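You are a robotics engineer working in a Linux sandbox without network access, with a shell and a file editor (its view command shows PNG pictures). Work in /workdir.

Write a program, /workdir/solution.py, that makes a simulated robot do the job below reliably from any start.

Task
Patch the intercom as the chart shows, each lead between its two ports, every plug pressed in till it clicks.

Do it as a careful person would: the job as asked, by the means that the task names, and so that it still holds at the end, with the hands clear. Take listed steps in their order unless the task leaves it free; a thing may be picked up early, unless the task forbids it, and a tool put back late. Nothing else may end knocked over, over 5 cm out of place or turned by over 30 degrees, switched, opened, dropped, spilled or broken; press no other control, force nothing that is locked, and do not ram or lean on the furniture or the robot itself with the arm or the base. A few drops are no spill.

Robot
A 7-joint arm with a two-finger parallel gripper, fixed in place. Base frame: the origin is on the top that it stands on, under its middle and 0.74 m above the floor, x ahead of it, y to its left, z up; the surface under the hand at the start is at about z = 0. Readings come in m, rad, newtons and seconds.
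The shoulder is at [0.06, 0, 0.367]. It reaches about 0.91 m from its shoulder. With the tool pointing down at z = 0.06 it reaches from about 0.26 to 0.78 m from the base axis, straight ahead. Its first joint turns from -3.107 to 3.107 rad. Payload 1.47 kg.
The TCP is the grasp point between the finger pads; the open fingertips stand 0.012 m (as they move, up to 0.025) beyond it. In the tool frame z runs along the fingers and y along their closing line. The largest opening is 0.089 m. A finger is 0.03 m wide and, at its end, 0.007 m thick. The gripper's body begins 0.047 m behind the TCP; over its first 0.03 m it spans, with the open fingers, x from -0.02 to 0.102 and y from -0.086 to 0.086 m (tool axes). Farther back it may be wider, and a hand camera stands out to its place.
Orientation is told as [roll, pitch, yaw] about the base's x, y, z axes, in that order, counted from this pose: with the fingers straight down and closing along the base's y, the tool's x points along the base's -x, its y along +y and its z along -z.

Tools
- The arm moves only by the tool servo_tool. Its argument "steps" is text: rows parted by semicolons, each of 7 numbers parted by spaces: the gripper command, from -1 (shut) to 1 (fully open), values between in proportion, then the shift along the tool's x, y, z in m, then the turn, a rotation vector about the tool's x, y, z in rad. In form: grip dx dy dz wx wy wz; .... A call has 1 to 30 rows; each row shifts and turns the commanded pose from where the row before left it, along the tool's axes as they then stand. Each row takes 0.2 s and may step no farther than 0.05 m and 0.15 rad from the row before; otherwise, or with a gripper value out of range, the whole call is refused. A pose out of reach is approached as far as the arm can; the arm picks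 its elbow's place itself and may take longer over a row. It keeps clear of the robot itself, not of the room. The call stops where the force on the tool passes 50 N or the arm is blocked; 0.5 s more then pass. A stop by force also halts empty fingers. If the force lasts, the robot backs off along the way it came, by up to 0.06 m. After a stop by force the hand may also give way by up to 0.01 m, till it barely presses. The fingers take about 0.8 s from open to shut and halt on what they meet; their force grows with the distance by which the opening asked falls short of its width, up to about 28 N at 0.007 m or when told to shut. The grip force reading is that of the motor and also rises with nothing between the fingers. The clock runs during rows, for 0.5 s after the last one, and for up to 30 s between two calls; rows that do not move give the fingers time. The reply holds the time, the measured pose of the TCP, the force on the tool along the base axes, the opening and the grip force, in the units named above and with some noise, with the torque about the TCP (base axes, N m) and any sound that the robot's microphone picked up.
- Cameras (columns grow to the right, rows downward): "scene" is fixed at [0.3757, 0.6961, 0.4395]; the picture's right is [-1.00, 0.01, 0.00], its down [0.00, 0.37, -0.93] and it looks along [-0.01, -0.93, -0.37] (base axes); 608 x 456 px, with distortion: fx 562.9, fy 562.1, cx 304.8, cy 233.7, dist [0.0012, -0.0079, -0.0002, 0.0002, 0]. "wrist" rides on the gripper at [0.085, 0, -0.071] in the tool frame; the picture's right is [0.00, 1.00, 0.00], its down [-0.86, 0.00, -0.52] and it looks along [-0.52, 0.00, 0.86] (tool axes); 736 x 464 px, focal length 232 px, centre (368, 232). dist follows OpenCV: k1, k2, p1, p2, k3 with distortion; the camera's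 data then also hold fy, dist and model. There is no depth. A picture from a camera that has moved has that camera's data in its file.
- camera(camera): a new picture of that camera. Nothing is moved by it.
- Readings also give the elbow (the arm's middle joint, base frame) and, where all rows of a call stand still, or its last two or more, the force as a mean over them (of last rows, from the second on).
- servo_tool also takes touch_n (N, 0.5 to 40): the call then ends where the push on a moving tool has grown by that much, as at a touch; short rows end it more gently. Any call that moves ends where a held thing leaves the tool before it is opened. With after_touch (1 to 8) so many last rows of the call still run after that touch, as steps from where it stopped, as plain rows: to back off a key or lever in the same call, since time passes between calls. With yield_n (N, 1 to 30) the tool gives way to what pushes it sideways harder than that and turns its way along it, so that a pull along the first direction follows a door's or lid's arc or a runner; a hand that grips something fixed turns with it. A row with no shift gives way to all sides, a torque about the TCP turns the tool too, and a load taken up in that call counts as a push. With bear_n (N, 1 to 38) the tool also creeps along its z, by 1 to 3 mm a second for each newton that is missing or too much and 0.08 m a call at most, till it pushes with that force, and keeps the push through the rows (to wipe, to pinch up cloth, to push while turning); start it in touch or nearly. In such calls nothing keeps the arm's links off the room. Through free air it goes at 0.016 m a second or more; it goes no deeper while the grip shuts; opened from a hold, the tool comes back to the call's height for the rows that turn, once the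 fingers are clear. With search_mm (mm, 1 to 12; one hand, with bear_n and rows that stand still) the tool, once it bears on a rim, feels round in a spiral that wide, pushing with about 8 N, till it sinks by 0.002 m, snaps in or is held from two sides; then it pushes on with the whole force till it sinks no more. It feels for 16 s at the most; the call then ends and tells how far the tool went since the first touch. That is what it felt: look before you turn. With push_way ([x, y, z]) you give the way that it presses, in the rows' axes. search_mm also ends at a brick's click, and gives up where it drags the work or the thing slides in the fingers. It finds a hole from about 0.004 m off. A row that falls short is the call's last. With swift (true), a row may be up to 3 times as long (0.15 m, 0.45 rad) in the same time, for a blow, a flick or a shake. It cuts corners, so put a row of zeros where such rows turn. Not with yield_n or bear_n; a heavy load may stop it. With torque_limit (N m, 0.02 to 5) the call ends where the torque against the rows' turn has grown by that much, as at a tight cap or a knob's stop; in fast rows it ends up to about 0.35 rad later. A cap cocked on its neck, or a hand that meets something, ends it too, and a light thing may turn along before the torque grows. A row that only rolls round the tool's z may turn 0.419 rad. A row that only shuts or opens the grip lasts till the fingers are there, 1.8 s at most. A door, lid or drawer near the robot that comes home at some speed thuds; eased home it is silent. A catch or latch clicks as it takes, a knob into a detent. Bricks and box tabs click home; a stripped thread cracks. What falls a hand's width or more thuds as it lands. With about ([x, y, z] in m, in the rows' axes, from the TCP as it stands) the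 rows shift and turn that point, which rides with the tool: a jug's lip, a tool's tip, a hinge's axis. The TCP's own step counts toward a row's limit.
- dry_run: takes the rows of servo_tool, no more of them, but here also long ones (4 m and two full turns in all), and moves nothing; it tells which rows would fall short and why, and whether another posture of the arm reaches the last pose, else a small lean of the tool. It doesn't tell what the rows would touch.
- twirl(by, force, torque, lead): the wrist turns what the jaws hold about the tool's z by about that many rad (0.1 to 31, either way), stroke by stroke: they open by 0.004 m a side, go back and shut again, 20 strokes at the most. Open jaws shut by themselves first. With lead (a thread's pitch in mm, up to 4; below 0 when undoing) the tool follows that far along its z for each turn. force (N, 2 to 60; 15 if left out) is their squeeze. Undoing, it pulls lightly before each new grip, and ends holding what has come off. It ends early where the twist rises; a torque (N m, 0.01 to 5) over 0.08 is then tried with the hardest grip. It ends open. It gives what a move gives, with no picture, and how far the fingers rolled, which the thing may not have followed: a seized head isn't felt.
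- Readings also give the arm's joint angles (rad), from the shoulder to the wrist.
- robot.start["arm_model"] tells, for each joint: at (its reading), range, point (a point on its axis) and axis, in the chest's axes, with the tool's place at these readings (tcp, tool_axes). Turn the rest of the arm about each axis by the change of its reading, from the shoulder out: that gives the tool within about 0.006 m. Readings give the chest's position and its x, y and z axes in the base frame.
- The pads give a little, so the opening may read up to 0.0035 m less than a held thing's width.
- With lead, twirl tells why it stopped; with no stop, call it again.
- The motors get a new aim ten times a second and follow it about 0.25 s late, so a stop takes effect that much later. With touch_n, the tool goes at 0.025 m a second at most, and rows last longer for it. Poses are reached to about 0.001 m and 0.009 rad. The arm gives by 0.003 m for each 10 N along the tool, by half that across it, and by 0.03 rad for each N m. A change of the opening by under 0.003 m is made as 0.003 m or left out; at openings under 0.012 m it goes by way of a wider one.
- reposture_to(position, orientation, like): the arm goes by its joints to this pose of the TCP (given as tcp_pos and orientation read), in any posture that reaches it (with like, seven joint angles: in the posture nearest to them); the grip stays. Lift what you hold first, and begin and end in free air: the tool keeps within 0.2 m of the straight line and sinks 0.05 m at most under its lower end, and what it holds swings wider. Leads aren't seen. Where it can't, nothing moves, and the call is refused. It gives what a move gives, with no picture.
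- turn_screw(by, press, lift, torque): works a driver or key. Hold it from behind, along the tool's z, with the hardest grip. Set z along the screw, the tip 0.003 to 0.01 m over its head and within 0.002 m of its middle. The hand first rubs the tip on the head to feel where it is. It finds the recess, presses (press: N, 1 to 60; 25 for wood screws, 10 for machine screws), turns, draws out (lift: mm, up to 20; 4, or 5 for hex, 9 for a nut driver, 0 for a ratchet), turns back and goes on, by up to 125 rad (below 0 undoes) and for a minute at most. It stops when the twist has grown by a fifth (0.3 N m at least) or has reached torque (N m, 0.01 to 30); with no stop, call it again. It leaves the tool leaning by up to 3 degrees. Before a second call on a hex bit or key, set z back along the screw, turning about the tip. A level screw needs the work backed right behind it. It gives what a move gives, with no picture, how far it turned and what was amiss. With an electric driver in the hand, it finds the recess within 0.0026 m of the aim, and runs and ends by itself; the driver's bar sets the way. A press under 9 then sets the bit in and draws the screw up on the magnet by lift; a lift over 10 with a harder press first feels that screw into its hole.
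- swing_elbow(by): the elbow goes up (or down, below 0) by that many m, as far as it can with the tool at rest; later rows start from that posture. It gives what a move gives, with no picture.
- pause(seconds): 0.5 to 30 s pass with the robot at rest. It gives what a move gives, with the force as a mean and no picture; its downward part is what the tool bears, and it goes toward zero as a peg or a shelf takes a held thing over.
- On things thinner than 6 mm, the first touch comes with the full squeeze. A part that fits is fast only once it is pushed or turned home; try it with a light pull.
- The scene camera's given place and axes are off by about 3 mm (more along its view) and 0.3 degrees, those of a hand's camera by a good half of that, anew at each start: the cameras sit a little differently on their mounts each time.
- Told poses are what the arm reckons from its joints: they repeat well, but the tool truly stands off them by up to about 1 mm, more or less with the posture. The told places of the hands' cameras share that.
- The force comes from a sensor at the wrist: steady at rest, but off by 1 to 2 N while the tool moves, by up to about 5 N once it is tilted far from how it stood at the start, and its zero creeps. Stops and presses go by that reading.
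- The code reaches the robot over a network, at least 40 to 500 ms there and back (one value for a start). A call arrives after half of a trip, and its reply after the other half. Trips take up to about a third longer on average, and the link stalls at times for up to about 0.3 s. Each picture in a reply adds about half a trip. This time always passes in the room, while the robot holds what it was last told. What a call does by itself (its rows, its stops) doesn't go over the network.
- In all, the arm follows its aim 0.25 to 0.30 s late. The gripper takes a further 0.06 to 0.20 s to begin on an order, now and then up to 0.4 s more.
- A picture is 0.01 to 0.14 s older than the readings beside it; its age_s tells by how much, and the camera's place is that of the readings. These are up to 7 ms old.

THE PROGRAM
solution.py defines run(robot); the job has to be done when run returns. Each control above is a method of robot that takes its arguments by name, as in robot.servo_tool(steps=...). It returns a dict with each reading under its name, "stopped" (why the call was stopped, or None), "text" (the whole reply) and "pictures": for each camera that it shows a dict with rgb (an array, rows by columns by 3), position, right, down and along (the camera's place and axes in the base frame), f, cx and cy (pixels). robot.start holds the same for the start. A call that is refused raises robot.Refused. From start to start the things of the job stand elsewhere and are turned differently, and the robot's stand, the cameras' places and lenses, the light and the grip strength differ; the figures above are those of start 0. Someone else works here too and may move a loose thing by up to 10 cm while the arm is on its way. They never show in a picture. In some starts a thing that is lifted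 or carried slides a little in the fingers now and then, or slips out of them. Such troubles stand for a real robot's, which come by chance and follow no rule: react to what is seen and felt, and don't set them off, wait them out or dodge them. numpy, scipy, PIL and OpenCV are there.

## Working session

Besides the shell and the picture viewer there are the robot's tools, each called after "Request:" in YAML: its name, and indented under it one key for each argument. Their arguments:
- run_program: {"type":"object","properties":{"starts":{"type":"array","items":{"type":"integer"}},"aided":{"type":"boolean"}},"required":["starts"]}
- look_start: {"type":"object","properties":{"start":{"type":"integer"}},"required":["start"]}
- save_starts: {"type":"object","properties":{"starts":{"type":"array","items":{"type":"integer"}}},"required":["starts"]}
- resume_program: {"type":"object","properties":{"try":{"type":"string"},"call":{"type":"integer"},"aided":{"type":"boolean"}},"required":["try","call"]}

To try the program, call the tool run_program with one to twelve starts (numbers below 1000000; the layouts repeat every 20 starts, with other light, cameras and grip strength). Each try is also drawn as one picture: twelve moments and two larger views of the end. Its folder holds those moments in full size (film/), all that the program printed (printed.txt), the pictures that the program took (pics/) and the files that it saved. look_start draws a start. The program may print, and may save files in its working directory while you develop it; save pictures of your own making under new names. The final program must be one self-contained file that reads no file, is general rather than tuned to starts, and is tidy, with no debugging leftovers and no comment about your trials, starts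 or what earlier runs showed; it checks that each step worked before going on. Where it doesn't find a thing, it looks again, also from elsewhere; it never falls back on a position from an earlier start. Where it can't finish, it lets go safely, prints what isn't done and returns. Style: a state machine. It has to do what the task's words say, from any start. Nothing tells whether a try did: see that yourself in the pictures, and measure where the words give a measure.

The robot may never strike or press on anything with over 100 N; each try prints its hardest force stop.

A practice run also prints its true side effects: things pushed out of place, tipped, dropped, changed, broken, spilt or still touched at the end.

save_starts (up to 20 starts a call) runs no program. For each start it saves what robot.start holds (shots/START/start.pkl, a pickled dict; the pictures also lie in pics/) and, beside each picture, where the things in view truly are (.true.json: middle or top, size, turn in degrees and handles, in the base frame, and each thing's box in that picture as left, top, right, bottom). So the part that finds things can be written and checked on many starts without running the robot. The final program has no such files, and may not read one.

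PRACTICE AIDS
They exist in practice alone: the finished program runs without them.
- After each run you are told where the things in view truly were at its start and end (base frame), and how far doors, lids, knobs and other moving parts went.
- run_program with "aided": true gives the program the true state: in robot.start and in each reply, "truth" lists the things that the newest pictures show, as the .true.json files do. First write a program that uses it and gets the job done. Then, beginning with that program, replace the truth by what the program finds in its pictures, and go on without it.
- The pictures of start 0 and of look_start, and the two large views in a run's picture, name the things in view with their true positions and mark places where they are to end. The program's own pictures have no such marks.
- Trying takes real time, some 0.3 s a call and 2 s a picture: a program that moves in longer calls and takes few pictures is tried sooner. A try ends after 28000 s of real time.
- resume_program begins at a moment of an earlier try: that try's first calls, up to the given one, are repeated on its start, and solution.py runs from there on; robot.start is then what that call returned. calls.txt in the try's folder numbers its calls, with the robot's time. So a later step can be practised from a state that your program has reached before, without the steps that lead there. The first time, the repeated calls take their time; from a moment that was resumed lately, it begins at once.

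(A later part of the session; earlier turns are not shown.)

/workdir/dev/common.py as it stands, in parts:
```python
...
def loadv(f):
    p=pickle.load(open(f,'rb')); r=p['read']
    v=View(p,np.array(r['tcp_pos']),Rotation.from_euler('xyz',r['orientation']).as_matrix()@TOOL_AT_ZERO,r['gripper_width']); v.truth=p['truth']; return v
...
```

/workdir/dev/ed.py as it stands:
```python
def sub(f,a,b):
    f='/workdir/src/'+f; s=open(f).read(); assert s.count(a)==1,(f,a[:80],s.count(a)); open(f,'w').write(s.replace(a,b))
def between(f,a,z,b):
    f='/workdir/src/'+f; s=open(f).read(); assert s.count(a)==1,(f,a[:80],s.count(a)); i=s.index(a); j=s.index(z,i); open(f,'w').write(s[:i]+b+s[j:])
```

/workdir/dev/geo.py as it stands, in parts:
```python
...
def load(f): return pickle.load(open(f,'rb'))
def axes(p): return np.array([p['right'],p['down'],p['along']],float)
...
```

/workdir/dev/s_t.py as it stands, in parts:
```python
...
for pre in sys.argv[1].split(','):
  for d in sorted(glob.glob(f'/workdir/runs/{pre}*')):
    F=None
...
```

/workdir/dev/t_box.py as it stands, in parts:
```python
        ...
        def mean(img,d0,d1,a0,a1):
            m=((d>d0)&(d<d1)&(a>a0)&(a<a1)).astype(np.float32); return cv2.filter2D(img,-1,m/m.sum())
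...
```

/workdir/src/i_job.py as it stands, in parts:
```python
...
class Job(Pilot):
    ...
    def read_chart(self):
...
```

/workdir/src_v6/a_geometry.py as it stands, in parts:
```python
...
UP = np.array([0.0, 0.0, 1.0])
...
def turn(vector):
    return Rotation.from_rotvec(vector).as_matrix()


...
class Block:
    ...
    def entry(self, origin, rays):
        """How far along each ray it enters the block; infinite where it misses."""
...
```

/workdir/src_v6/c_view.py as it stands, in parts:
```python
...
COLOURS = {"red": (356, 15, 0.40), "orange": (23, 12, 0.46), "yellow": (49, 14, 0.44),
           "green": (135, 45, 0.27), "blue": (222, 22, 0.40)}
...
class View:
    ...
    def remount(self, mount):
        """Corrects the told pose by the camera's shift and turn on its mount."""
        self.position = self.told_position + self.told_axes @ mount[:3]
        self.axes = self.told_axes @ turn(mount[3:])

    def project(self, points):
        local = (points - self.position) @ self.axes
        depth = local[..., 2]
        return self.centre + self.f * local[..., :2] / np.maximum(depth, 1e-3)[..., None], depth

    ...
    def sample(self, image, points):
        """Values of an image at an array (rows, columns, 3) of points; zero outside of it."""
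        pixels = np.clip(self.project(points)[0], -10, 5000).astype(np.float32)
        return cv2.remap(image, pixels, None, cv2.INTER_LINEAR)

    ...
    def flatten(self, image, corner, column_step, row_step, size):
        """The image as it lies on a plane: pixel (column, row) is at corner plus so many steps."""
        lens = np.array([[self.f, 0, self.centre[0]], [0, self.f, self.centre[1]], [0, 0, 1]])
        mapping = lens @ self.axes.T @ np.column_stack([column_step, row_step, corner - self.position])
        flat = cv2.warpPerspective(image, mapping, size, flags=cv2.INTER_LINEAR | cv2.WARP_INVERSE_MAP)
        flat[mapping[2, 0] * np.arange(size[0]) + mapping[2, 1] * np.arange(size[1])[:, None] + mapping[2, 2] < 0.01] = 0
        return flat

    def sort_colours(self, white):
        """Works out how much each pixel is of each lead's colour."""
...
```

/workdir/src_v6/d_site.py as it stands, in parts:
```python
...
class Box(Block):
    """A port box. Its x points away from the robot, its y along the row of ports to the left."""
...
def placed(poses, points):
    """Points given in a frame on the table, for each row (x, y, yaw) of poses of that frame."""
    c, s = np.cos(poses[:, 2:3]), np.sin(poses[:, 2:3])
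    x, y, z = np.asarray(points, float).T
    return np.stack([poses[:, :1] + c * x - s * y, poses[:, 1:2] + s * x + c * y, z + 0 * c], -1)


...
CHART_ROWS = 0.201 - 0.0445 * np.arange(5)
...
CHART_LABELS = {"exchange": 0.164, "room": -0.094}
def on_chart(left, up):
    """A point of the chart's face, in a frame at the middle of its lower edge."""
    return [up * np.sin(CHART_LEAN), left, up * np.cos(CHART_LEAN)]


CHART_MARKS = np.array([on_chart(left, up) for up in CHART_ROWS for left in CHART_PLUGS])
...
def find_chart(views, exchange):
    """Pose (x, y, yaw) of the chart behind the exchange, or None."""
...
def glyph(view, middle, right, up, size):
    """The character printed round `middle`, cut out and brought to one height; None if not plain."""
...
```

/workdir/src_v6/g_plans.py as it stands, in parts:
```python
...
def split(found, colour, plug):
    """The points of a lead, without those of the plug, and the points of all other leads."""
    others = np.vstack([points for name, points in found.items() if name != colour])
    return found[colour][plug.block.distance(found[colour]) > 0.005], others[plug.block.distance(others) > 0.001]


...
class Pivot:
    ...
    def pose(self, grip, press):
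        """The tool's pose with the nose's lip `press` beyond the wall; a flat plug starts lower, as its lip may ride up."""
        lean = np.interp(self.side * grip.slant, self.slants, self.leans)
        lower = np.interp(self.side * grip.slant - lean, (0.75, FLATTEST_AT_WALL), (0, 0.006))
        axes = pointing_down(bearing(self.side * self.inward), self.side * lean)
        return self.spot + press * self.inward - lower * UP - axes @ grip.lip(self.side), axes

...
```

```bash
cd /workdir && cat src/d_site.py
```

```text
# -------------------------------------------------------------------------------- the two port boxes

ROW_SPACING = 0.14
PORT_OFFSETS = np.array([0.10, 0.05, 0.0, -0.05, -0.10])


class Box(Block):
    """A port box. Its x points away from the robot, its y along the row of ports to the left."""

    def __init__(self, pose, name):
        depth, self.height = {"room": (0.09, 0.030), "exchange": (0.10, 0.055)}[name]
        super().__init__([pose[0], pose[1], self.height / 2], turn(pose[2] * UP), [depth / 2, 0.135, self.height / 2])
        self.pose, self.name = np.array(pose, float), name
        self.ports = self.point([[0, y, self.height / 2] for y in PORT_OFFSETS])

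    def lid(self, view, image, cell, reach):
        """The top as seen from above, far side up, `reach` (along x, y) either way from its middle."""
        size = tuple(2 * int(round(r / cell)) + 1 for r in reach[::-1])
        corner = self.point([reach[0], reach[1], self.height / 2])
        return view.flatten(image, corner, -cell * self.axes[:, 1], -cell * self.axes[:, 0], size)


def placed(poses, points):
    """Points given in a frame on the table, for each row (x, y, yaw) of poses of that frame."""
    c, s = np.cos(poses[:, 2:3]), np.sin(poses[:, 2:3])
    x, y, z = np.asarray(points, float).T
    return np.stack([poses[:, :1] + c * x - s * y, poses[:, 1:2] + s * x + c * y, z + 0 * c], -1)


def find_boxes(views):
    """Rough poses of the pale box and the dark one behind it, told by the row of holes, or None."""
    cell, size, corner = 0.003, (380, 560), np.array([-0.3, -0.84, 0.03])
    plane = (corner, cell * heading(0), cell * heading(np.pi / 2), size)
    levels = [np.log(view.grey + 8) for view in views]
    seen = np.array([view.flatten(view.clear, *plane) > 0.99 for view in views])
    flat = np.array([view.flatten(level, *plane) for view, level in zip(views, levels)])
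    dips = np.array([cv2.morphologyEx(image, cv2.MORPH_BLACKHAT, np.ones((7, 7))) for image in flat])
    share = (seen / np.maximum(seen.sum(0), 1)).astype(np.float32)
    dip = cv2.GaussianBlur((np.minimum(dips, 0.9) * share).sum(0), (0, 0), 1.0)
    level = cv2.blur((flat * share).sum(0), (11, 11))

    yaws, scores = np.radians(np.arange(-120, 121, 2)), []
    for yaw in yaws:
        def moved(image, deep, offsets):
            shifts = [-(deep * heading(yaw) + along * heading(yaw + np.pi / 2))[:2] / cell for along in offsets]
            return np.array([cv2.warpAffine(image, np.column_stack([np.eye(2), shift]), size) for shift in shifts])

        row = moved(dip, 0, PORT_OFFSETS)
        labels = moved(dip, -0.02, PORT_OFFSETS).mean(0)
        blank = moved(dip, 0, PORT_OFFSETS[1:] + 0.025).mean(0) + moved(dip, 0.02, PORT_OFFSETS[1:]).mean(0)
        darker = level - moved(level, ROW_SPACING, PORT_OFFSETS[1:4]).mean(0)
        scores.append(row.mean(0) + row.min(0) + np.minimum(labels, 0.2) - blank + 0.2 * np.clip(darker, -1, 0.7))
    scores, peaks = np.array(scores), []
    for _ in range(8):
        peaks.append(np.unravel_index(np.argmax(scores), scores.shape))
        scores[tuple(slice(max(i - 4, 0), i + 5) for i in peaks[-1])] = -np.inf

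    around = np.array([[0, 0], [.002, .003], [-.002, -.003], [.002, -.003], [-.002, .003],
                       [.009, 0], [-.008, 0], [0, .011], [0, -.011], [.008, .008], [.008, -.008]])
    spots = np.array([[dx, y + dy, 0.03] for y in PORT_OFFSETS for dx, dy in around])

    def holes(poses):
        points, total, count = placed(poses, spots), 0, 0
        for view, level in zip(views, levels):
            value = view.sample(level, points).reshape(len(poses), 5, -1)
            seen = view.sample(view.clear, points).reshape(len(poses), 5, -1).min(-1) > 0.99
            contrast = (value[..., 5:].mean(-1) + value[..., 5:].min(-1)) / 2 - value[..., :5].mean(-1)
            total, count = total + seen * np.clip(contrast, 0, 1.2), count + seen
        contrast = total / np.maximum(count, 1)
        return (contrast.mean(-1) + contrast.min(-1)) / 2

    fits = [best_of(holes, [corner[0] + col * cell, corner[1] + row * cell, yaws[k]], [.002, .002, .015], 5)
            for k, row, col in peaks]
    pose, contrast = max(fits, key=lambda fit: fit[1])
    if contrast < 0.3:
        return None
    return [Box(pose, "room"), Box(pose + ROW_SPACING * heading(pose[2]), "exchange")]


def sight_holes(view, box):
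    """Pixels at which the view shows the box's holes, by port."""
    cell, reach, search = 0.0004, (0.016, 0.12), 15
    x, y = np.meshgrid(np.arange(-25, 26) * cell, np.arange(-20, 21) * cell)
    hole = ramp(0.0063 - np.abs(x), cell) * ramp(0.0044 - np.abs(y), cell)
    rim = ramp(0.0071 - np.abs(x), cell) * ramp(0.0052 - np.abs(y), cell) - hole
    drawn = 1 - hole - 0.45 * rim if box.name == "room" else rim - 0.1 * hole
    drawn = cv2.GaussianBlur(drawn.astype(np.float32), (0, 0), 2.0)
    lid, clear = (box.lid(view, image, cell, reach) for image in (view.grey, view.clear))
    likeness = cv2.copyMakeBorder(cv2.matchTemplate(lid, drawn, cv2.TM_CCOEFF_NORMED), 20, 20, 25, 25, cv2.BORDER_CONSTANT)
    found = {}
    for port, offset in enumerate(PORT_OFFSETS):
        top, left = round(reach[0] / cell) - search, round((reach[1] - offset) / cell) - search
        window = likeness[top:top + 2 * search + 1, left:left + 2 * search + 1]
        row, col = np.unravel_index(np.argmax(window), window.shape)
        inside = 0 < row < 2 * search and 0 < col < 2 * search
        if inside and window[row, col] > 0.6 and clear[top + row, left + col] > 0.99:
            down, right = (np.array([row, col]) - search) + [
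                (b - a) / (2 * (2 * m - a - b) + 1e-9) for a, m, b in (window[row - 1:row + 2, col], window[row, col - 1:col + 2])]
            found[port] = view.project(box.point([-down * cell, offset - right * cell, box.height / 2]))[0]
    return found


def survey_boxes(views, boxes):
    """Fits both boxes and the camera's seat on its mount to the holes; None if they do not tally."""
    names, mount = [box.name for box in boxes], np.zeros(6)
    for _ in range(2):
        sights = [(view, b, port, pixel) for view in views for b, box in enumerate(boxes)
                  for port, pixel in sight_holes(view, box).items()]
        if len({(b, port) for _, b, port, _ in sights}) < 10:
            return None
        start = np.concatenate([mount] + [box.pose for box in boxes])

        def misses(values):
            fitted = [Box(pose, name) for pose, name in zip(values[6:].reshape(2, 3), names)]
            for view in views:
                view.remount(values[:6])
            pixels = [(view.project(fitted[b].ports[port])[0] - pixel) / 0.3 for view, b, port, pixel in sights]
            return np.concatenate(pixels + [values[:3] / 0.002, values[3:6] / 0.004])

        fit = least_squares(misses, start, loss="soft_l1", x_scale=0.001)
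        mount, boxes = fit.x[:6], [Box(pose, name) for pose, name in zip(fit.x[6:].reshape(2, 3), names)]
        if np.median(np.abs(misses(fit.x))) > 2.5:
            return None
    return boxes, mount


# --------------------------------------------------------------------------------------- the chart

CHART_LEAN = np.radians(30)
CHART_ROWS = 0.201 - 0.0445 * np.arange(5)
CHART_PLUGS = (0.124, -0.058)
CHART_LABELS = {"exchange": 0.164, "room": -0.094}


def on_chart(left, up):
    """A point of the chart's face, in a frame at the middle of its lower edge."""
    return [up * np.sin(CHART_LEAN), left, up * np.cos(CHART_LEAN)]


CHART_MARKS = np.array([on_chart(left, up) for up in CHART_ROWS for left in CHART_PLUGS])


def chart_match(views, poses):
    """How well the plugs drawn on a chart at each pose fall on colour, and their borders beside it."""
    inner = [on_chart(left, up) for left in (-.006, .006) for up in (-.004, .004)]
    outer = [on_chart(left, up) for left, up in ((0, .013), (0, -.013), (.014, .007), (-.014, -.007))]
    points = placed(poses, (CHART_MARKS[:, None] + (inner + outer)).reshape(-1, 3))
    face = placed(poses * [0, 0, 1], [[-np.cos(CHART_LEAN), 0, np.sin(CHART_LEAN)]])
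    total, count = 0, 0
    for view in views:
        colour = view.sample(view.coloured, points).reshape(len(poses), -1, 2, 4).mean(-1)
        facing = np.clip((unit(view.position - points[:, ::8]) * face).sum(-1) / 0.6, 0, 1) ** 2
        seen = facing * view.sample(view.clear, points[:, ::8])
        total, count = total + (seen * (colour[..., 0] - colour[..., 1])).sum(1), count + seen.sum(1)
    return total / np.maximum(count, 7)


def find_chart(views, exchange):
    """Pose (x, y, yaw) of the chart behind the exchange, or None."""
    tries = grid(np.arange(0.03, 0.26, 0.008), np.arange(-0.3, 0.3, 0.016), np.radians(np.arange(-32, 33, 4)))
    poses = np.column_stack([exchange.point(tries * [1, 1, 0])[:, :2], exchange.pose[2] + tries[:, 2]])
    middles = placed(poses, CHART_MARKS)
    rough = sum(view.sample(cv2.blur(view.coloured, (7, 7)), middles).sum(1) for view in views)
    pose, match = best_of(lambda rows: chart_match(views, rows), poses[np.argsort(-rough)[:200]], [.005, .005, .03])
    return pose if match > 0.45 else None


def glyph(view, middle, right, up, size):
    """The character printed round `middle`, cut out and brought to one height; None if not plain."""
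    cell, pixels = size / 32, 52
    plane = (middle + (up - right) * cell * pixels / 2, right * cell, -up * cell, (pixels, pixels))
    if view.flatten(view.clear * (1 - view.coloured), *plane)[8:-8, 10:-10].min() < 0.5:
        return None
    patch = view.flatten(view.grey, *plane)
    ink = np.abs(patch - np.median(patch))
    full = np.percentile(ink[8:-8, 10:-10], 96)
    labels, count = ndimage.label(ink > 0.5 * full)
    if full < 12 or not count:
        return None
    mark = labels == 1 + np.argmax(np.bincount(labels[8:-8, 10:-10].ravel(), minlength=count + 1)[1:])
    rows, cols = np.nonzero(mark)
    height = np.ptp(rows) + 1
    if not 26 <= height <= 39 or np.ptp(cols) > 40:
        return None
    scale = 24 / height
    move = [[scale, 0, 16 - scale * (cols.min() + cols.max()) / 2], [0, scale, 16 - scale * (rows.min() + rows.max()) / 2]]
    shape = cv2.GaussianBlur(cv2.warpAffine(mark.astype(np.float32), np.array(move), (33, 33)), (0, 0), 1.0)
    return unit((shape - shape.mean()).ravel())


def read_chart(views, pose, boxes):
    """For each colour the port in either box whose label the chart gives; None if in doubt."""
    marks = placed(pose[None], CHART_MARKS)
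    strength = np.array([sum(view.sample(view.colour[name], marks) for view in views).reshape(5, -1).sum(1)
                         for name in COLOURS])
    _, row_of = linear_sum_assignment(-strength)
    if (strength.argmax(0)[row_of] != np.arange(5)).any():
        return None
    axes = turn(pose[2] * UP)

    def mean_glyph(*place):
        shapes = [shape for shape in (glyph(view, *place) for view in views) if shape is not None]
        return unit(np.mean(shapes, 0)) if shapes else np.zeros(33 * 33)

    wiring = {name: [] for name in COLOURS}
    for box in boxes:
        labels = [mean_glyph(port - 0.022 * box.axes[:, 0], -box.axes[:, 1], box.axes[:, 0], 0.017) for port in box.ports]
        places = placed(pose[None], [on_chart(CHART_LABELS[box.name], up + 0.007) for up in CHART_ROWS])[0]
        written = [mean_glyph(place, -axes[:, 1], axes @ on_chart(0, 1), 0.026) for place in places]
        likeness = np.array(written) @ np.array(labels).T
        rows, ports = linear_sum_assignment(-likeness)
        if likeness[rows, ports].min() < 0.7 or (likeness.argmax(1) != ports).any():
            return None
        for name, row in zip(COLOURS, row_of):
            wiring[name].append(int(ports[row]))
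    return wiring
```

View /workdir/runs/034_start16/film.png

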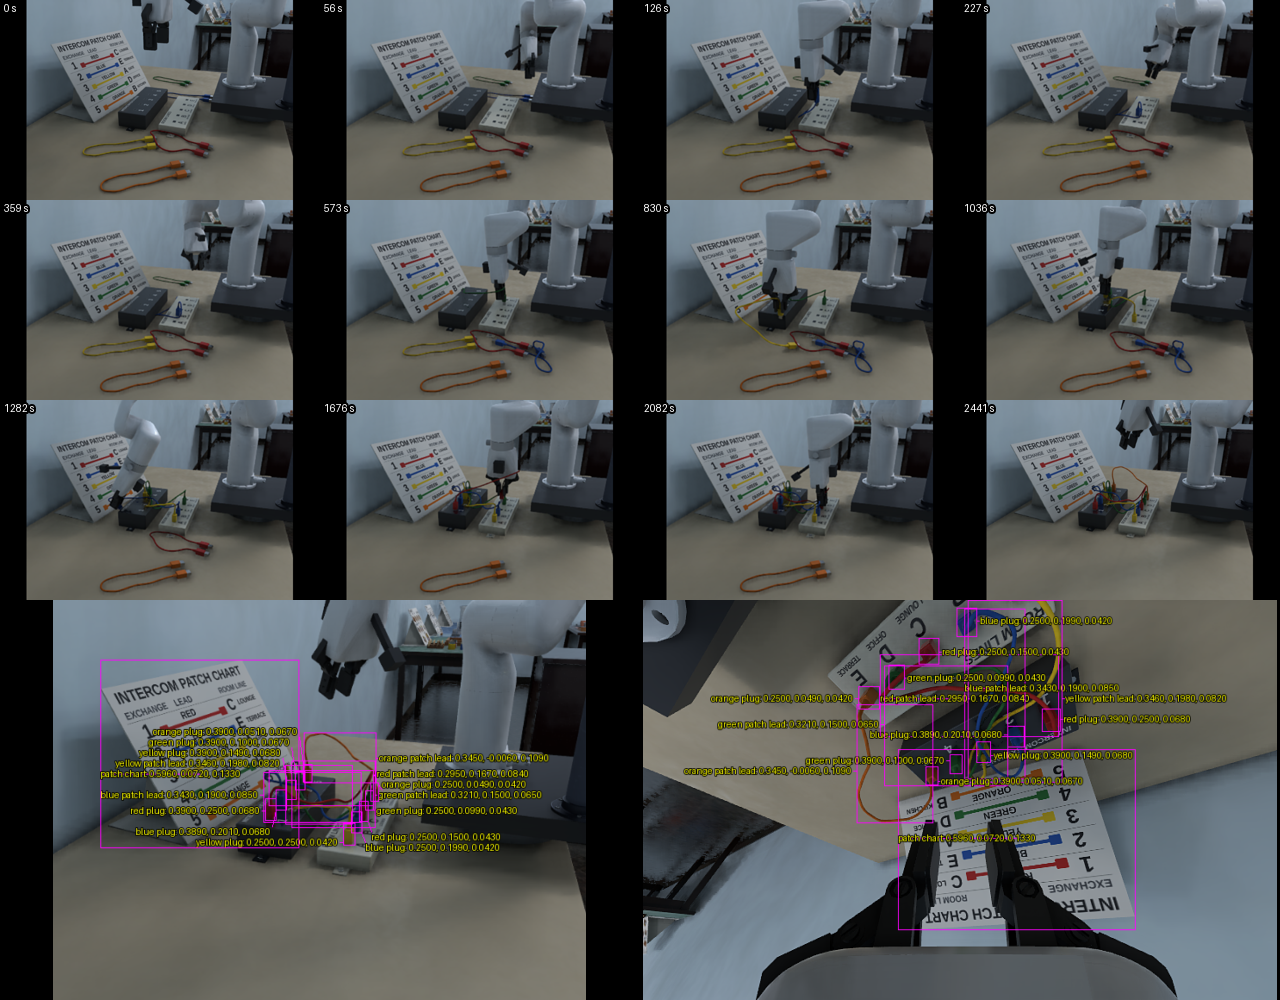

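```bash
cd /workdir && cat > dev/t_ch.py <<'EOF'
exec(open('/workdir/dev/common.py').read())
def survey(run):
    F=sorted(glob.glob(f'/workdir/runs/{run}/*.pkl')); S=[f for f in F if any(k in f for k in('find_boxes','measure_boxes','read_chart'))]
    last=pickle.load(open(sorted(glob.glob(f'/workdir/runs/{run}/state_*.st'))[-1],'rb'))
    V=[loadv(f) for f in S]
    for v in V: v.remount(last['mount']); v.sort_colours(last['white'])
    return V,[Box(p,n) for p,n in zip(last['site'][0],('room','exchange'))]
if __name__=='__main__':
    ims=[]
    for run in sys.argv[1:]:
        V,B=survey(run); pose=find_chart(V,B[1]); print(run,len(V),pose,read_chart(V,pose,B)); axes=turn(pose[2]*UP); box=B[0]
        P=[(port-0.022*box.axes[:,0],-box.axes[:,1],box.axes[:,0],0.017) for port in box.ports]+[(p,-axes[:,1],axes@on_chart(0,1),0.026) for p in placed(pose[None],[on_chart(CHART_LABELS['room'],up+0.007) for up in CHART_ROWS])[0]]
        for v in V:
            row=[]
            for middle,right,up,size in P:
                cell=size/32; plane=(middle+(up-right)*cell*26,right*cell,-up*cell,(52,52)); im=np.clip(v.flatten(v.rgb,*plane)*1.3,0,255).astype(np.uint8)
                if glyph(v,middle,right,up,size) is not None: im[:3]=(0,255,0)
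                row.append(im)
            ims.append(np.hstack(row))
        ims+=[ims[-1]*0]*(-len(ims)%16)
    cv2.imwrite('/workdir/dev/v.png',np.hstack([np.vstack(ims[i:i+16]) for i in range(0,len(ims),16)])[...,::-1])
EOF
python3 dev/t_ch.py 034_start16 034_start19
```

```text
034_start16 8 [ 0.5    0.085 -0.151] {'red': [2, 0], 'orange': [4, 4], 'yellow': [0, 2], 'green': [3, 3], 'blue': [1, 1]}
034_start19 16 [0.626 0.037 0.749] None
```

View /workdir/dev/v.png

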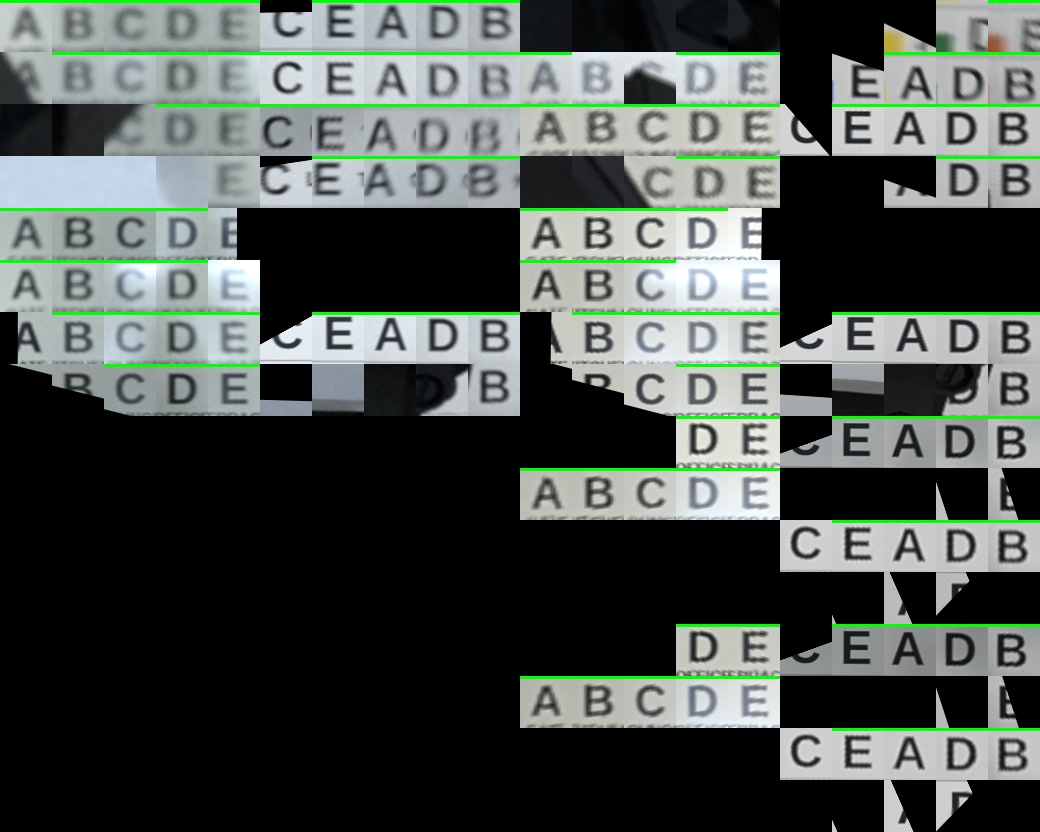

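```bash
cd /workdir && cat > dev/e3.py <<'EOF'
import sys; sys.path.insert(0,'/workdir/dev')
from ed import *
s=open('/workdir/src/d_site.py').read(); i=s.index('def glyph(')
s=s[:i]+'''def glyphs(views, middle, right, up, size):
    """The ink of the character printed round `middle`, as the three sharpest views of it show it, brought to one size."""
    cell, pixels, found = size / 32, 60, []
    plane = (middle + (up - right) * cell * pixels / 2, right * cell, -up * cell, (pixels, pixels))
    for view in views:
        here, *beside = view.project(middle + size * np.array([0 * up, up, right]))[0]
        sharpness = np.linalg.svd(np.array(beside) - here)[1][-1]
        covered = (view.flatten(view.clear, *plane) < 0.5) | (view.flatten(view.coloured, *plane) > 0.7)
        if sharpness > 9 and covered[12:-12, 14:-14].mean() < 0.01:
            patch = view.flatten(view.grey, *plane)
            patch[covered] = np.median(patch[~covered])
            inks = [cv2.morphologyEx(patch, kind, np.ones((15, 15))) for kind in (cv2.MORPH_BLACKHAT, cv2.MORPH_TOPHAT)]
            ink = inks[int(patch[~covered].mean() > np.median(patch))]
            found.append((sharpness, cv2.GaussianBlur(ink, (0, 0), np.sqrt(max(5 - (26 / sharpness) ** 2, 0.3)))))
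    return [ink for _, ink in sorted(found, key=lambda entry: -entry[0])[:3]]


def likeness(written, label):
    """How alike two characters are, each given by some pictures of it; zero if one has none."""
    values = [max(cv2.matchTemplate(cv2.resize(a, (size, size)), b[10:-10, 12:-12], cv2.TM_CCOEFF_NORMED).max() for size in (56, 58, 60, 62, 64))
              for a in written for b in label]
    return np.median(values) if values else 0


def read_chart(views, pose, boxes):
    """For each colour the port in either box whose label the chart gives; None if in doubt."""
    marks = placed(pose[None], CHART_MARKS)
    strength = np.array([sum(view.sample(view.colour[name], marks) for view in views).reshape(5, -1).sum(1)
                         for name in COLOURS])
    _, row_of = linear_sum_assignment(-strength)
    if (strength.argmax(0)[row_of] != np.arange(5)).any():
        return None
    axes, wiring = turn(pose[2] * UP), {name: [] for name in COLOURS}
    for box in boxes:
        labels = [glyphs(views, port - 0.022 * box.axes[:, 0], -box.axes[:, 1], box.axes[:, 0], 0.017) for port in box.ports]
        places = placed(pose[None], [on_chart(CHART_LABELS[box.name], up + 0.007) for up in CHART_ROWS])[0]
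        written = [glyphs(views, place, -axes[:, 1], axes @ on_chart(0, 1), 0.026) for place in places]
        table = np.array([[likeness(character, label) for label in labels] for character in written])
        ports = linear_sum_assignment(-table)[1]
        table = table[:, ports]
        best = np.diag(table)
        DBG.append((best.round(2),np.sort((best[:,None]+best-table-table.T)[np.triu_indices(5,1)])[:2].round(2),[len(x) for x in labels+written]))
        for name, row in zip(COLOURS, row_of):
            wiring[name].append(int(ports[row]))
    return wiring

'''
open('/workdir/src/d_site.py','w').write(s)
EOF
python3 dev/e3.py; cat > dev/t_ch2.py <<'EOF'
exec(open('/workdir/dev/t_ch.py').read().split("if __name__")[0])
TRUE={'red': [2, 0], 'orange': [1, 4], 'yellow': [0, 2], 'green': [3, 3], 'blue': [4, 1]}
for pre in sys.argv[1].split(','):
  for d in sorted(glob.glob(f'/workdir/runs/{pre}*')):
    run=d.split('/')[-1]; V,B=survey(run); V=V[:int(sys.argv[2])]; pose=find_chart(V,B[1]); DBG=[]; w=read_chart(V,pose,B)
    print(run,len(V),w==TRUE,*[f"{a} {b} {''.join(map(str,c))}".replace('0.','.') for a,b,c in DBG])
EOF
python3 dev/t_ch2.py 025,031,032,034 8
```

```text
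025_start1 8 True [.99 .97 .98 .97 .97] [.33 .36] 2333333333 [.99 .99 .99 .99 .96] [.3  .38] 3333322333
025_start17 8 True [.98 .91 .98 .98 .98] [.33 .36] 2333233332 [.99 .99 .98 .99 .97] [.31 .38] 2333123333
025_start4 8 True [.98 .95 .99 .98 .98] [.33 .34] 3333212333 [.98 .98 .97 .96 .96] [.3  .36] 3333323332
025_start9 8 True [.97 .98 .98 .98 .96] [.36 .37] 2333223333 [.96 .97 .99 .99 .58] [.14 .17] 1333333223
031_start0 8 True [.99 .98 .98 .98 .43] [.07 .14] 3333123333 [.98 .98 .98 .98 .97] [.32 .39] 2333323333
031_start10 8 True [.99 .98 .99 .98 .97] [.34 .37] 1333323333 [.97 .95 .99 .99 .62] [.22 .24] 2333133333
031_start11 8 True [.97 .96 .99 .99 .98] [.33 .35] 3333233333 [.98 .97 .96 .97 .97] [.32 .35] 3333323332
031_start6 8 True [.98 .98 .98 .97 .97] [.32 .36] 2333323333 [.   .98 .98 .99 .98] [.18 .23] 3333302333
032_start2 8 True [.99 .95 .99 .98 .98] [.35 .35] 3333223323 [.98 .99 .99 .99 .98] [.31 .37] 2333223333
032_start3 8 True [.99 .96 .99 .98 .99] [.33 .34] 3333213333 [.99 .98 .97 .99 .99] [.32 .36] 2333323333
032_start5 8 True [.98 .96 .99 .98 .98] [.33 .35] 2333323332 [.99 .99 .99 .98 .99] [.33 .37] 3333213333
032_start7 8 True [.   .96 .98 .98 .98] [.2  .27] 3333302233 [.98 .98 .97 .97 .96] [.32 .35] 3333323332
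034_start12 8 True [.97 .97 .98 .98 .95] [.32 .34] 2333333322 [.99 .99 .99 .99 .98] [.31 .39] 3333223333
034_start13 8 True [.98 .96 .98 .98 .98] [.34 .36] 3333221233 [.97 .96 .97 .98 .97] [.32 .37] 2333323221
034_start14 8 True [.89 .93 .98 .99 .99] [.33 .34] 3333223333 [.98 .96 .97 .96 .93] [.31 .35] 2333323332
034_start15 8 True [.98 .97 .97 .97 .96] [.34 .34] 2333323332 [.97 .99 .99 .98 .91] [.29 .33] 3333223333
034_start16 8 True [.98 .98 .97 .97 .96] [.32 .33] 2333323332 [.98 .98 .98 .98 .97] [.29 .34] 3333212333
034_start18 8 True [.   .94 .98 .98 .98] [.2  .22] 3333203333 [.99 .99 .99 .97 .97] [.33 .39] 2333323333
034_start19 8 True [.   .97 .98 .99 .98] [.2  .26] 2333302333 [.98 .98 .99 .99 .97] [.29 .37] 3333333333
034_start8 8 True [.99 .97 .98 .99 .96] [.31 .39] 2333313333 [.98 .99 .99 .99 .96] [.31 .37] 3333333333
```

```bash
cd /workdir && cat > dev/e4.py <<'EOF'
import sys; sys.path.insert(0,'/workdir/dev')
from ed import *
between('d_site.py','''    values = [max(cv2.match''','''def read_chart''','''    return max((cv2.matchTemplate(cv2.resize(a, (size, size)), b[10:-10, 12:-12], cv2.TM_CCOEFF_NORMED).max()
                for a in written for b in label for size in (56, 58, 60, 62, 64)), default=0)


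''')
EOF
python3 dev/e4.py; python3 dev/t_ch2.py 025,031,032,034 8 | cut -c1-130; python3 - <<'EOF'
import sys; sys.path.insert(0,'/workdir/dev')
from ed import *
between('d_site.py','''        table = table[:, ports]''','''        for name, row in zip(COLOURS, row_of):''','''        best, crossed = np.diag(table[:, ports]), table[:, ports] + table[:, ports].T
        if np.sort(best)[1] < 0.9 or (best[:, None] + best - crossed)[np.triu_indices(5, 1)].min() < 0.12:
            return None
''')
sub('d_site.py','''    """For each colour the port in either box whose label the chart gives; None if in doubt."""
''','''    """For each colour the port in either box whose label the chart gives; None if in doubt.

    Of a box's five labels four must plainly match, and any two must match clearly worse when swapped."""
''')
EOF
python3 dev/why.py 034 | cut -c1-200
```

```text
025_start1 8 True [.99 .98 .98 .98 .98] [.3  .34] 2333333333 [.99 .99 1.   1.   .99] [.3  .36] 3333322333
025_start17 8 True [.99 .94 .99 .99 .98] [.32 .36] 2333233332 [.99 1.   1.   .99 .98] [.3  .38] 2333123333
025_start4 8 True [.99 .98 1.   .99 .99] [.33 .33] 3333212333 [.99 .99 .99 .99 .99] [.29 .36] 3333323332
025_start9 8 True [.99 .99 .99 .99 .98] [.34 .36] 2333223333 [.98 .99 .99 .99 .68] [.18 .22] 1333333223
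031_start0 8 True [.99 .98 .99 .99 .96] [.28 .39] 3333123333 [.99 .99 .99 .99 .98] [.3  .37] 2333323333
031_start10 8 True [.99 .99 .99 .99 .98] [.32 .36] 1333323333 [.98 .99 .99 .99 .65] [.2  .25] 2333133333
031_start11 8 True [.99 .96 1.   .99 .99] [.33 .34] 3333233333 [.99 .98 .99 .99 .99] [.31 .35] 3333323332
031_start6 8 True [.99 .99 .99 .99 .99] [.28 .33] 2333323333 [.   .99 .99 .99 .99] [.17 .21] 3333302333
032_start2 8 True [1.   .97 .99 .99 .99] [.33 .34] 3333223323 [.99 .99 .99 .99 .99] [.3  .34] 2333223333
032_start3 8 True [.99 .97 1.   .99 .99] [.32 .33] 3333213333 [.99 .99 .98 .99 .99] [.32 .35] 2333323333
032_start5 8 True [.99 .99 .99 .99 .99] [.33 .34] 2333323332 [.99 .99 .99 1.   .99] [.31 .37] 3333213333
032_start7 8 True [.   .98 .99 .98 .99] [.2  .26] 3333302233 [.99 .99 .99 .99 .98] [.3  .35] 3333323332
034_start12 8 True [.98 .99 .99 .99 .96] [.31 .36] 2333333322 [1.   .99 .99 .99 .99] [.3  .38] 3333223333
034_start13 8 True [1.   .97 .99 .99 .99] [.31 .37] 3333221233 [.99 .99 .99 .99 .97] [.31 .36] 2333323221
034_start14 8 True [.99 .97 .99 .99 .99] [.33 .36] 3333223333 [.98 .99 .98 .98 .98] [.28 .35] 2333323332
034_start15 8 True [.98 .99 .98 .98 .98] [.32 .33] 2333323332 [.98 .99 .99 .99 .95] [.28 .33] 3333223333
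034_start16 8 True [.99 .99 .98 .99 .98] [.32 .33] 2333323332 [.98 .99 .99 .99 .98] [.29 .34] 3333212333
034_start18 8 True [.   .94 1.   .99 .99] [.2  .21] 3333203333 [1.   .99 .99 .99 .99] [.31 .37] 2333323333
034_start19 8 True [.   .99 .99 .99 .99] [.19 .26] 2333302333 [.99 .99 .99 .99 .98] [.3  .36] 3333333333
034_start8 8 True [.99 .99 .98 .99 .97] [.3  .37] 2333313333 [.99 .99 .99 .99 .98] [.29 .34] 3333333333
034_start12
  B1@100 [.295 -. .012]n[-.37 -.89 -.25]r.97 g0/ FIND GRAS nr
  B1@128 [.295 -.003 .012]n[-.32 -.91 -.27]r.96 g0/ FIND GRAS
  B1@159 [.296 -.001 .007]n[-.48 -.88 .]r.0 g0/ FIND GRAS MOVE
  B1@198 [.312 .031 .023]n[-.51 -.43 -.75]r.24 g19/1.1 GRAS
  B1@210 [.313 .026 .025]n[-.55 -.22 -.81]r.14 g25/.7 GRAS STAN PUT_
  B1@236 [.353 .004 .009]n[-.99 -.16 -.03]r-.08 g0/ FIND GRAS MOVE
  Y1@523 noplug noplug
034_start13
  Y1@76 [.159 -.078 .007]n[-.48 .87 .]r.0 g0/ FIND
  Y1@101 [.159 -.078 .007]n[-.49 .87 .]r.0 g0/ FIND
  Y1@125 [.159 -.078 .007]n[-.49 .87 .]r.0 g0/ FIND
  Y1@149 [.159 -.078 .007]n[-.49 .87 .]r.0 g0/ FIND
  Y1@173 [.159 -.078 .007]n[-.49 .87 .]r.0 g0/ FIND
  Y1@197 [.158 -.078 .007]n[-.49 .87 .]r.0 g0/ FIND
  Y1@221 UNPL g25/.1 GRAS POP MOVE INSP
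  Y0@248 [.374 -.01 .008]n[-.98 -.16 -.08]r.12ERR90 g49/.1 GRAS STAN STAN STAN STAN BRIN PUT_
  Y1@397 [.214 -.154 .007]n[-.12 .99 .]r.0 g0/ FIND GRAS #419T MOVE
  Y1@432 [.211 -.178 .033]n[-.56 .69 -.45]r.17ERR26 g33/2.9 FIND GRAS MOVE
  R1@522 noplug [.363 -.087 .013]n[.95 .24 .18]r.27ERR73 g38/1.7 GRAS #544T
  R1@547 [.366 -.09 .011]n[1. .09 -.]r-.1ERR63 g39/1.7 FIND GRAS
  R1@576 [.365 -.071 .007]n[.55 .83 .]r.0ERR51 g26/1.5 GRAS #592T
  R1@595 [.367 -.073 .012]n[.98 .18 -.]r.49ERR69 g39/1.8 FIND GRAS #616T
  R1@619 [.366 -.073 .014]n[.9 .36 -.26]r-.22ERR80 g41/.7 GRAS
  R1@637 [.365 -.071 .012]n[.93 .36 .07]r.28ERR78 g28/1.0 FIND GRAS #657T
  R1@660 [.368 -.075 .017]n[.84 .51 -.16]r.33ERR88 g62/.5 FIND GRAS
  R1@684 [.365 -.071 .011]n[.92 .37 .07]r.31ERR79 [.368 -.08 .007]n[.85 .52 .]r.0ERR88 g36/.6 g27/.4 FIND GRAS MOVE
  R0@779 noplug [.375 -.16 .01]n[.4 .9 -.16]r.99ERR89 g0/ FIND GRAS MOVE #826T
  R0@842 [.378 -.18 .012]n[.44 .86 -.27]r.96ERR86 g0/ FIND GRAS #863T
  R0@868 [.381 -.15 .014]n[.34 .84 -.43]r-.06 g0/ FIND GRAS MOVE
  B1@1243 [.096 -.432 .01]n[-.11 -.99 -.13]r.99ERR88 g0/ FIND GRAS #1263T
  B1@1268 [.097 -.446 .008]n[-.1 -.99 .02]r1.0 g0/ FIND GRAS #1290T
  B1@1293 [.097 -.446 .008]n[-.1 -.99 -.01]r1.0 g0/ FIND
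  B1@1311 [.097 -.446 .008]n[-.1 -.99 .]r1.0 g0/ FIND GRAS
  B1@1334 [.097 -.447 .008]n[-.11 -.99 -.]r1.0 g0/ FIND
  B1@1354 [.097 -.447 .008]n[-.11 -.99 .]r1.0 g0/ FIND
  B1@1372 UNPL g77/.0 GRAS POP MOVE INSP
  B0@1398 [-.024 -.568 .01]n[-.97 -.26 -.]r.53 g74/.4 GRAS STAN STAN STAN BRIN #1442T #1444T PUT_ #1446T
  B1@1529 [.224 -.452 .008]n[.97 .24 .04]r1.0ERR51 g42/.3 GRAS #1544T
  B1@1547 [.226 -.454 .009]n[.96 .27 .01]r.48ERR63 g41/1.3 FIND GRAS MOVE
  G1@1729 [.096 -.43 .01]n[.07 -.99 -.14]r.99ERR88 g0/ FIND GRAS #1749T
  G1@1752 [.097 -.43 .009]n[.05 -.99 -.13]r.99ERR89 g0/ FIND GRAS MOVE
034_start14
  O1@403 POP [.332 -.01 .012]n[.59 .78 -.21]r.38 g0/ FIND GRAS MOVE
  O1@469 [.247 -.193 .04]n[-.67 -.74 -.01]r.45 g34/1.1 GRAS STAN STAN BRIN FEEL FEEL SWEE PRES FEEL STAN BRIN FEEL SWEE PRES FEEL STAN BRIN FEEL SWEE PRES FEEL PUT_ INSP gone
  G1@927 
034_start15
  B0@21 [.305 -.048 .007]n[-.95 .31 .]r.0 [.292 -.087 .007]n[-.95 .31 .]r.0 g53/.2 g57/.2 GRAS STAN STAN STAN STAN STAN PUT_
  B0@89 [.275 -.171 .007]n[-.98 .18 .]r.0 g55/.2 GRAS STAN STAN STAN STAN STAN PUT_
  R0@611 [.195 .435 .007]n[-.66 .75 -.]r1.0ERR29 g61/.0 GRAS STAN STAN BRIN FEEL FEEL SWEE FEEL SWEE PRES RELE POP INSP gone
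  R0@717 [.338 .108 .092]n[-.32 .23 -.92]r.38ERR28 g83/.3 GRAS
  R0@732 [.333 .114 .059]n[-.74 -.1 -.67]r.74ERR57 g29/.5 GRAS
  R0@752 [.319 .117 .042]n[-.78 .06 -.62]r.75ERR48 g27/.9 GRAS #767T
  R0@770 noplug [.32 .116 .041]n[-.78 -.02 -.63]r-.7ERR43 g27/2.1 FIND GRAS
  R0@794 [.319 .116 .042]n[-.78 -.03 -.62]r.7ERR43 g26/2.1 FIND GRAS MOVE
  R0@831 noplug [.294 .183 .108]n[-.53 -.46 -.71]r.49ERR20 g89/.5 GRAS
  R0@856 [.291 .183 .092]n[-.68 -.44 -.58]r.52ERR23 g73/.6 GRAS STAN #873T #875T PUT_ #877T
  R0@886 UNPL g94/.0 GRAS POP MOVE INSP
  R0@978 noplug noplug
  R0@1065 noplug [.276 .182 .056]n[-.28 -.42 -.87]r.44 g56/1.7 GRAS
  R0@1123 noplug noplug
  R0@1184 noplug noplug
  R0@1259 noplug noplug
  R0@1340 noplug nr noplug noplug
  R0@1405 UNPL g94/.0 GRAS POP MOVE INSP
  R0@1500 noplug nr noplug noplug
  R0@1547 noplug noplug
034_start16
  B1@79 [.299 -.003 .007]n[-.02 -1. .]r.0 g0/ FIND
  B1@98 [.299 -.002 .007]n[-.01 -1. .]r.0 g0/ FIND
  B1@119 [.298 -.003 .007]n[-.02 -1. .]r.0 g0/ FIND
  B1@136 [.298 -.002 .007]n[-.02 -1. .]r.0 g0/ FIND
  B1@153 [.299 -.003 .007]n[-.02 -1. .]r.0 g0/ FIND
  B1@170 [.299 -.002 .007]n[-.02 -1. .]r.0 g0/ FIND
  B1@187 UNPL g40/.1 GRAS POP MOVE INSP
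  R0@672 [.385 .299 .017]n[-.9 .2 -.37]r.93ERR72 g0/ FIND GRAS
  R0@699 [.375 .32 .01]n[-.86 .48 -.19]r.98ERR89 g32/.9 GRAS STAN STAN BRIN FEEL FEEL SWEE FEEL SWEE FEEL SWEE PRES RELE POP INSP gone
  R0@824 [.188 .162 .021]n[-.79 .2 -.58]r.53ERR24 g26/1.0 GRAS STAN STAN PUT_
034_start18
  R1@190 [.158 .122 .007]n[-1. .02 .]r.0 [.159 .164 .007]n[-1. .01 .]r.0 g27/.3 g25/.3 GRAS STAN nr PUT_ nr
  R1@210 [.159 .121 .007]n[-1. .02 .]r.0 [.159 .164 .007]n[-1. .01 .]r.0 g35/.3 g26/.3 GRAS STAN nr PUT_ nr
  R1@231 [.159 .163 .007]n[-1. . .]r.0 [.159 .121 .007]n[-1. .01 .]r.0 g31/.3 g27/.3 GRAS STAN nr PUT_ nr
  R1@252 [.159 .163 .007]n[-1. . .]r.0 [.159 .12 .007]n[-1. .01 .]r.0 g28/.3 g28/.3 GRAS STAN nr PUT_ nr
  R1@273 [.16 .163 .007]n[-1. -. .]r.0 [.159 .12 .007]n[-1. . .]r.0 g33/.3 g36/.3 FIND GRAS MOVE
  B1@633 [.188 -.292 .015]n[-.35 -.89 -.29]r.84ERR32 g0/ FIND GRAS MOVE
  B1@673 [.228 -.319 .015]n[-.32 -.86 -.39]r.4 g43/.3 GRAS STAN STAN BRIN FEEL FEEL SWEE FEEL FEEL SWEE FEEL SWEE FEEL SWEE FEEL SWEE PRES FEEL STAN STAN BRIN FEEL STAN BRIN FEEL FEEL SWEE PRES FEEL S
  G1@993 [.123 -.422 .011]n[-.41 -.89 -.18]r.97ERR53 g80/.1 GRAS STAN STAN BRIN FEEL FEEL SWEE FEEL SWEE FEEL SWEE FEEL SWEE FEEL SWEE PRES FEEL SWEE PRES FEEL SWEE FEEL SWEE PRES FEEL PUT_ #1104T
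034_start19
/034_start8
```

```bash
cd /workdir && cat > dev/s_hi.py <<'EOF'
import sys,glob,pickle,numpy as np
exec(open('/workdir/dev/common.py').read())
for pre in sys.argv[1].split(','):
  for d in sorted(glob.glob(f'/workdir/runs/{pre}*')):
    H=collections.defaultdict(list)
    for f in sorted(glob.glob(d+'/*.pkl')):
        p=pickle.load(open(f,'rb'))
        if not p['seated']: continue
        B=[Box(q,n) for q,n in zip(p['boxes'],('room','exchange'))]
        for key,col in p['seated'].items():
            port=B[key[0]].ports[key[1]]
            for t in p['truth'] or []:
                if t['name']==col+' plug' and np.linalg.norm((t['centre']-port)[:2])<.005 and t['centre'][2]-port[2]<.02:
                    z=round((t['centre'][2]-port[2]-.012)*1000*2)/2; h=H[col[0]+str(key[0])]
                    if not h or abs(h[-1][1]-z)>=1: h.append((f.split('/')[-1][:7],z,round(t['tilt'])))
    print(d[-11:],{k:v for k,v in H.items() if max(x[1] for x in v)>=1.5})
EOF
python3 dev/s_hi.py 031,032,034 | sed "s/np.float64//g; s/[()']//g"
```

```text
/031_start0 {}
031_start10 {o1: [046_rel, 0.0, 3, 086_fee, 1.0, 7, 091_ins, 2.0, 7], b0: [056_fin, 1.0, 2, 079_rel, 2.0, 11, 080_fin, 3.0, 9], b1: [072_rel, 0.0, 1, 080_fin, 2.0, 4]}
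031_start11 {}
/031_start6 {b0: [015_rel, 1.0, 11, 016_fin, 2.0, 7]}
/032_start2 {r0: [069_rel, 0.0, 4, 100_rel, 1.0, 4, 101_fin, 2.0, 0]}
/032_start3 {b0: [065_fin, 0.0, 2, 075_fin, 2.0, 15, 165_fin, 0.0, 2], g1: [101_ins, 0.0, 2, 110_fin, 1.0, 5, 142_fin, 2.0, 8, 146_sta, 3.0, 8]}
/032_start5 {}
/032_start7 {}
034_start12 {}
034_start13 {o0: [196_fin, 0.0, 2, 212_fin, 2.0, 7, 273_put, 3.0, 9], o1: [211_rel, 0.0, 4, 212_fin, 2.0, 2, 282_fin, 3.0, 2]}
034_start14 {}
034_start15 {}
034_start16 {}
034_start18 {y1: [025_rel, 0.0, 3, 026_fin, 2.0, 3]}
034_start19 {}
/034_start8 {o1: [049_fin, 1.0, 5, 061_fee, 2.0, 4]}
```

```bash
cd /workdir && grep -n "DBG" src/*.py; cat dev/build.sh; wc -l src/*.py; time python3 dev/t_ch2.py 025,031,032,034 8 2>&1 | tail -30
```

```text
#!/bin/sh
cat /workdir/src/[a-y]_*.py "$@" > /workdir/solution.py && python3 -c "import ast;ast.parse(open('/workdir/solution.py').read())"
   124 src/a_geometry.py
   188 src/b_hand.py
    79 src/c_view.py
   214 src/d_site.py
   190 src/e_room.py
   293 src/f_plugs.py
   245 src/g_plans.py
   132 src/h_moves.py
   563 src/i_job.py
  2028 total
025_start1 8 True
025_start17 8 True
025_start4 8 True
025_start9 8 True
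031_start0 8 True
031_start10 8 True
031_start11 8 True
031_start6 8 True
032_start2 8 True
032_start3 8 True
032_start5 8 True
032_start7 8 True
034_start12 8 True
034_start13 8 True
034_start14 8 True
034_start15 8 True
034_start16 8 True
034_start18 8 True
034_start19 8 True
034_start8 8 True
real	0m31.620s
user	0m31.196s
sys	0m0.796s
```

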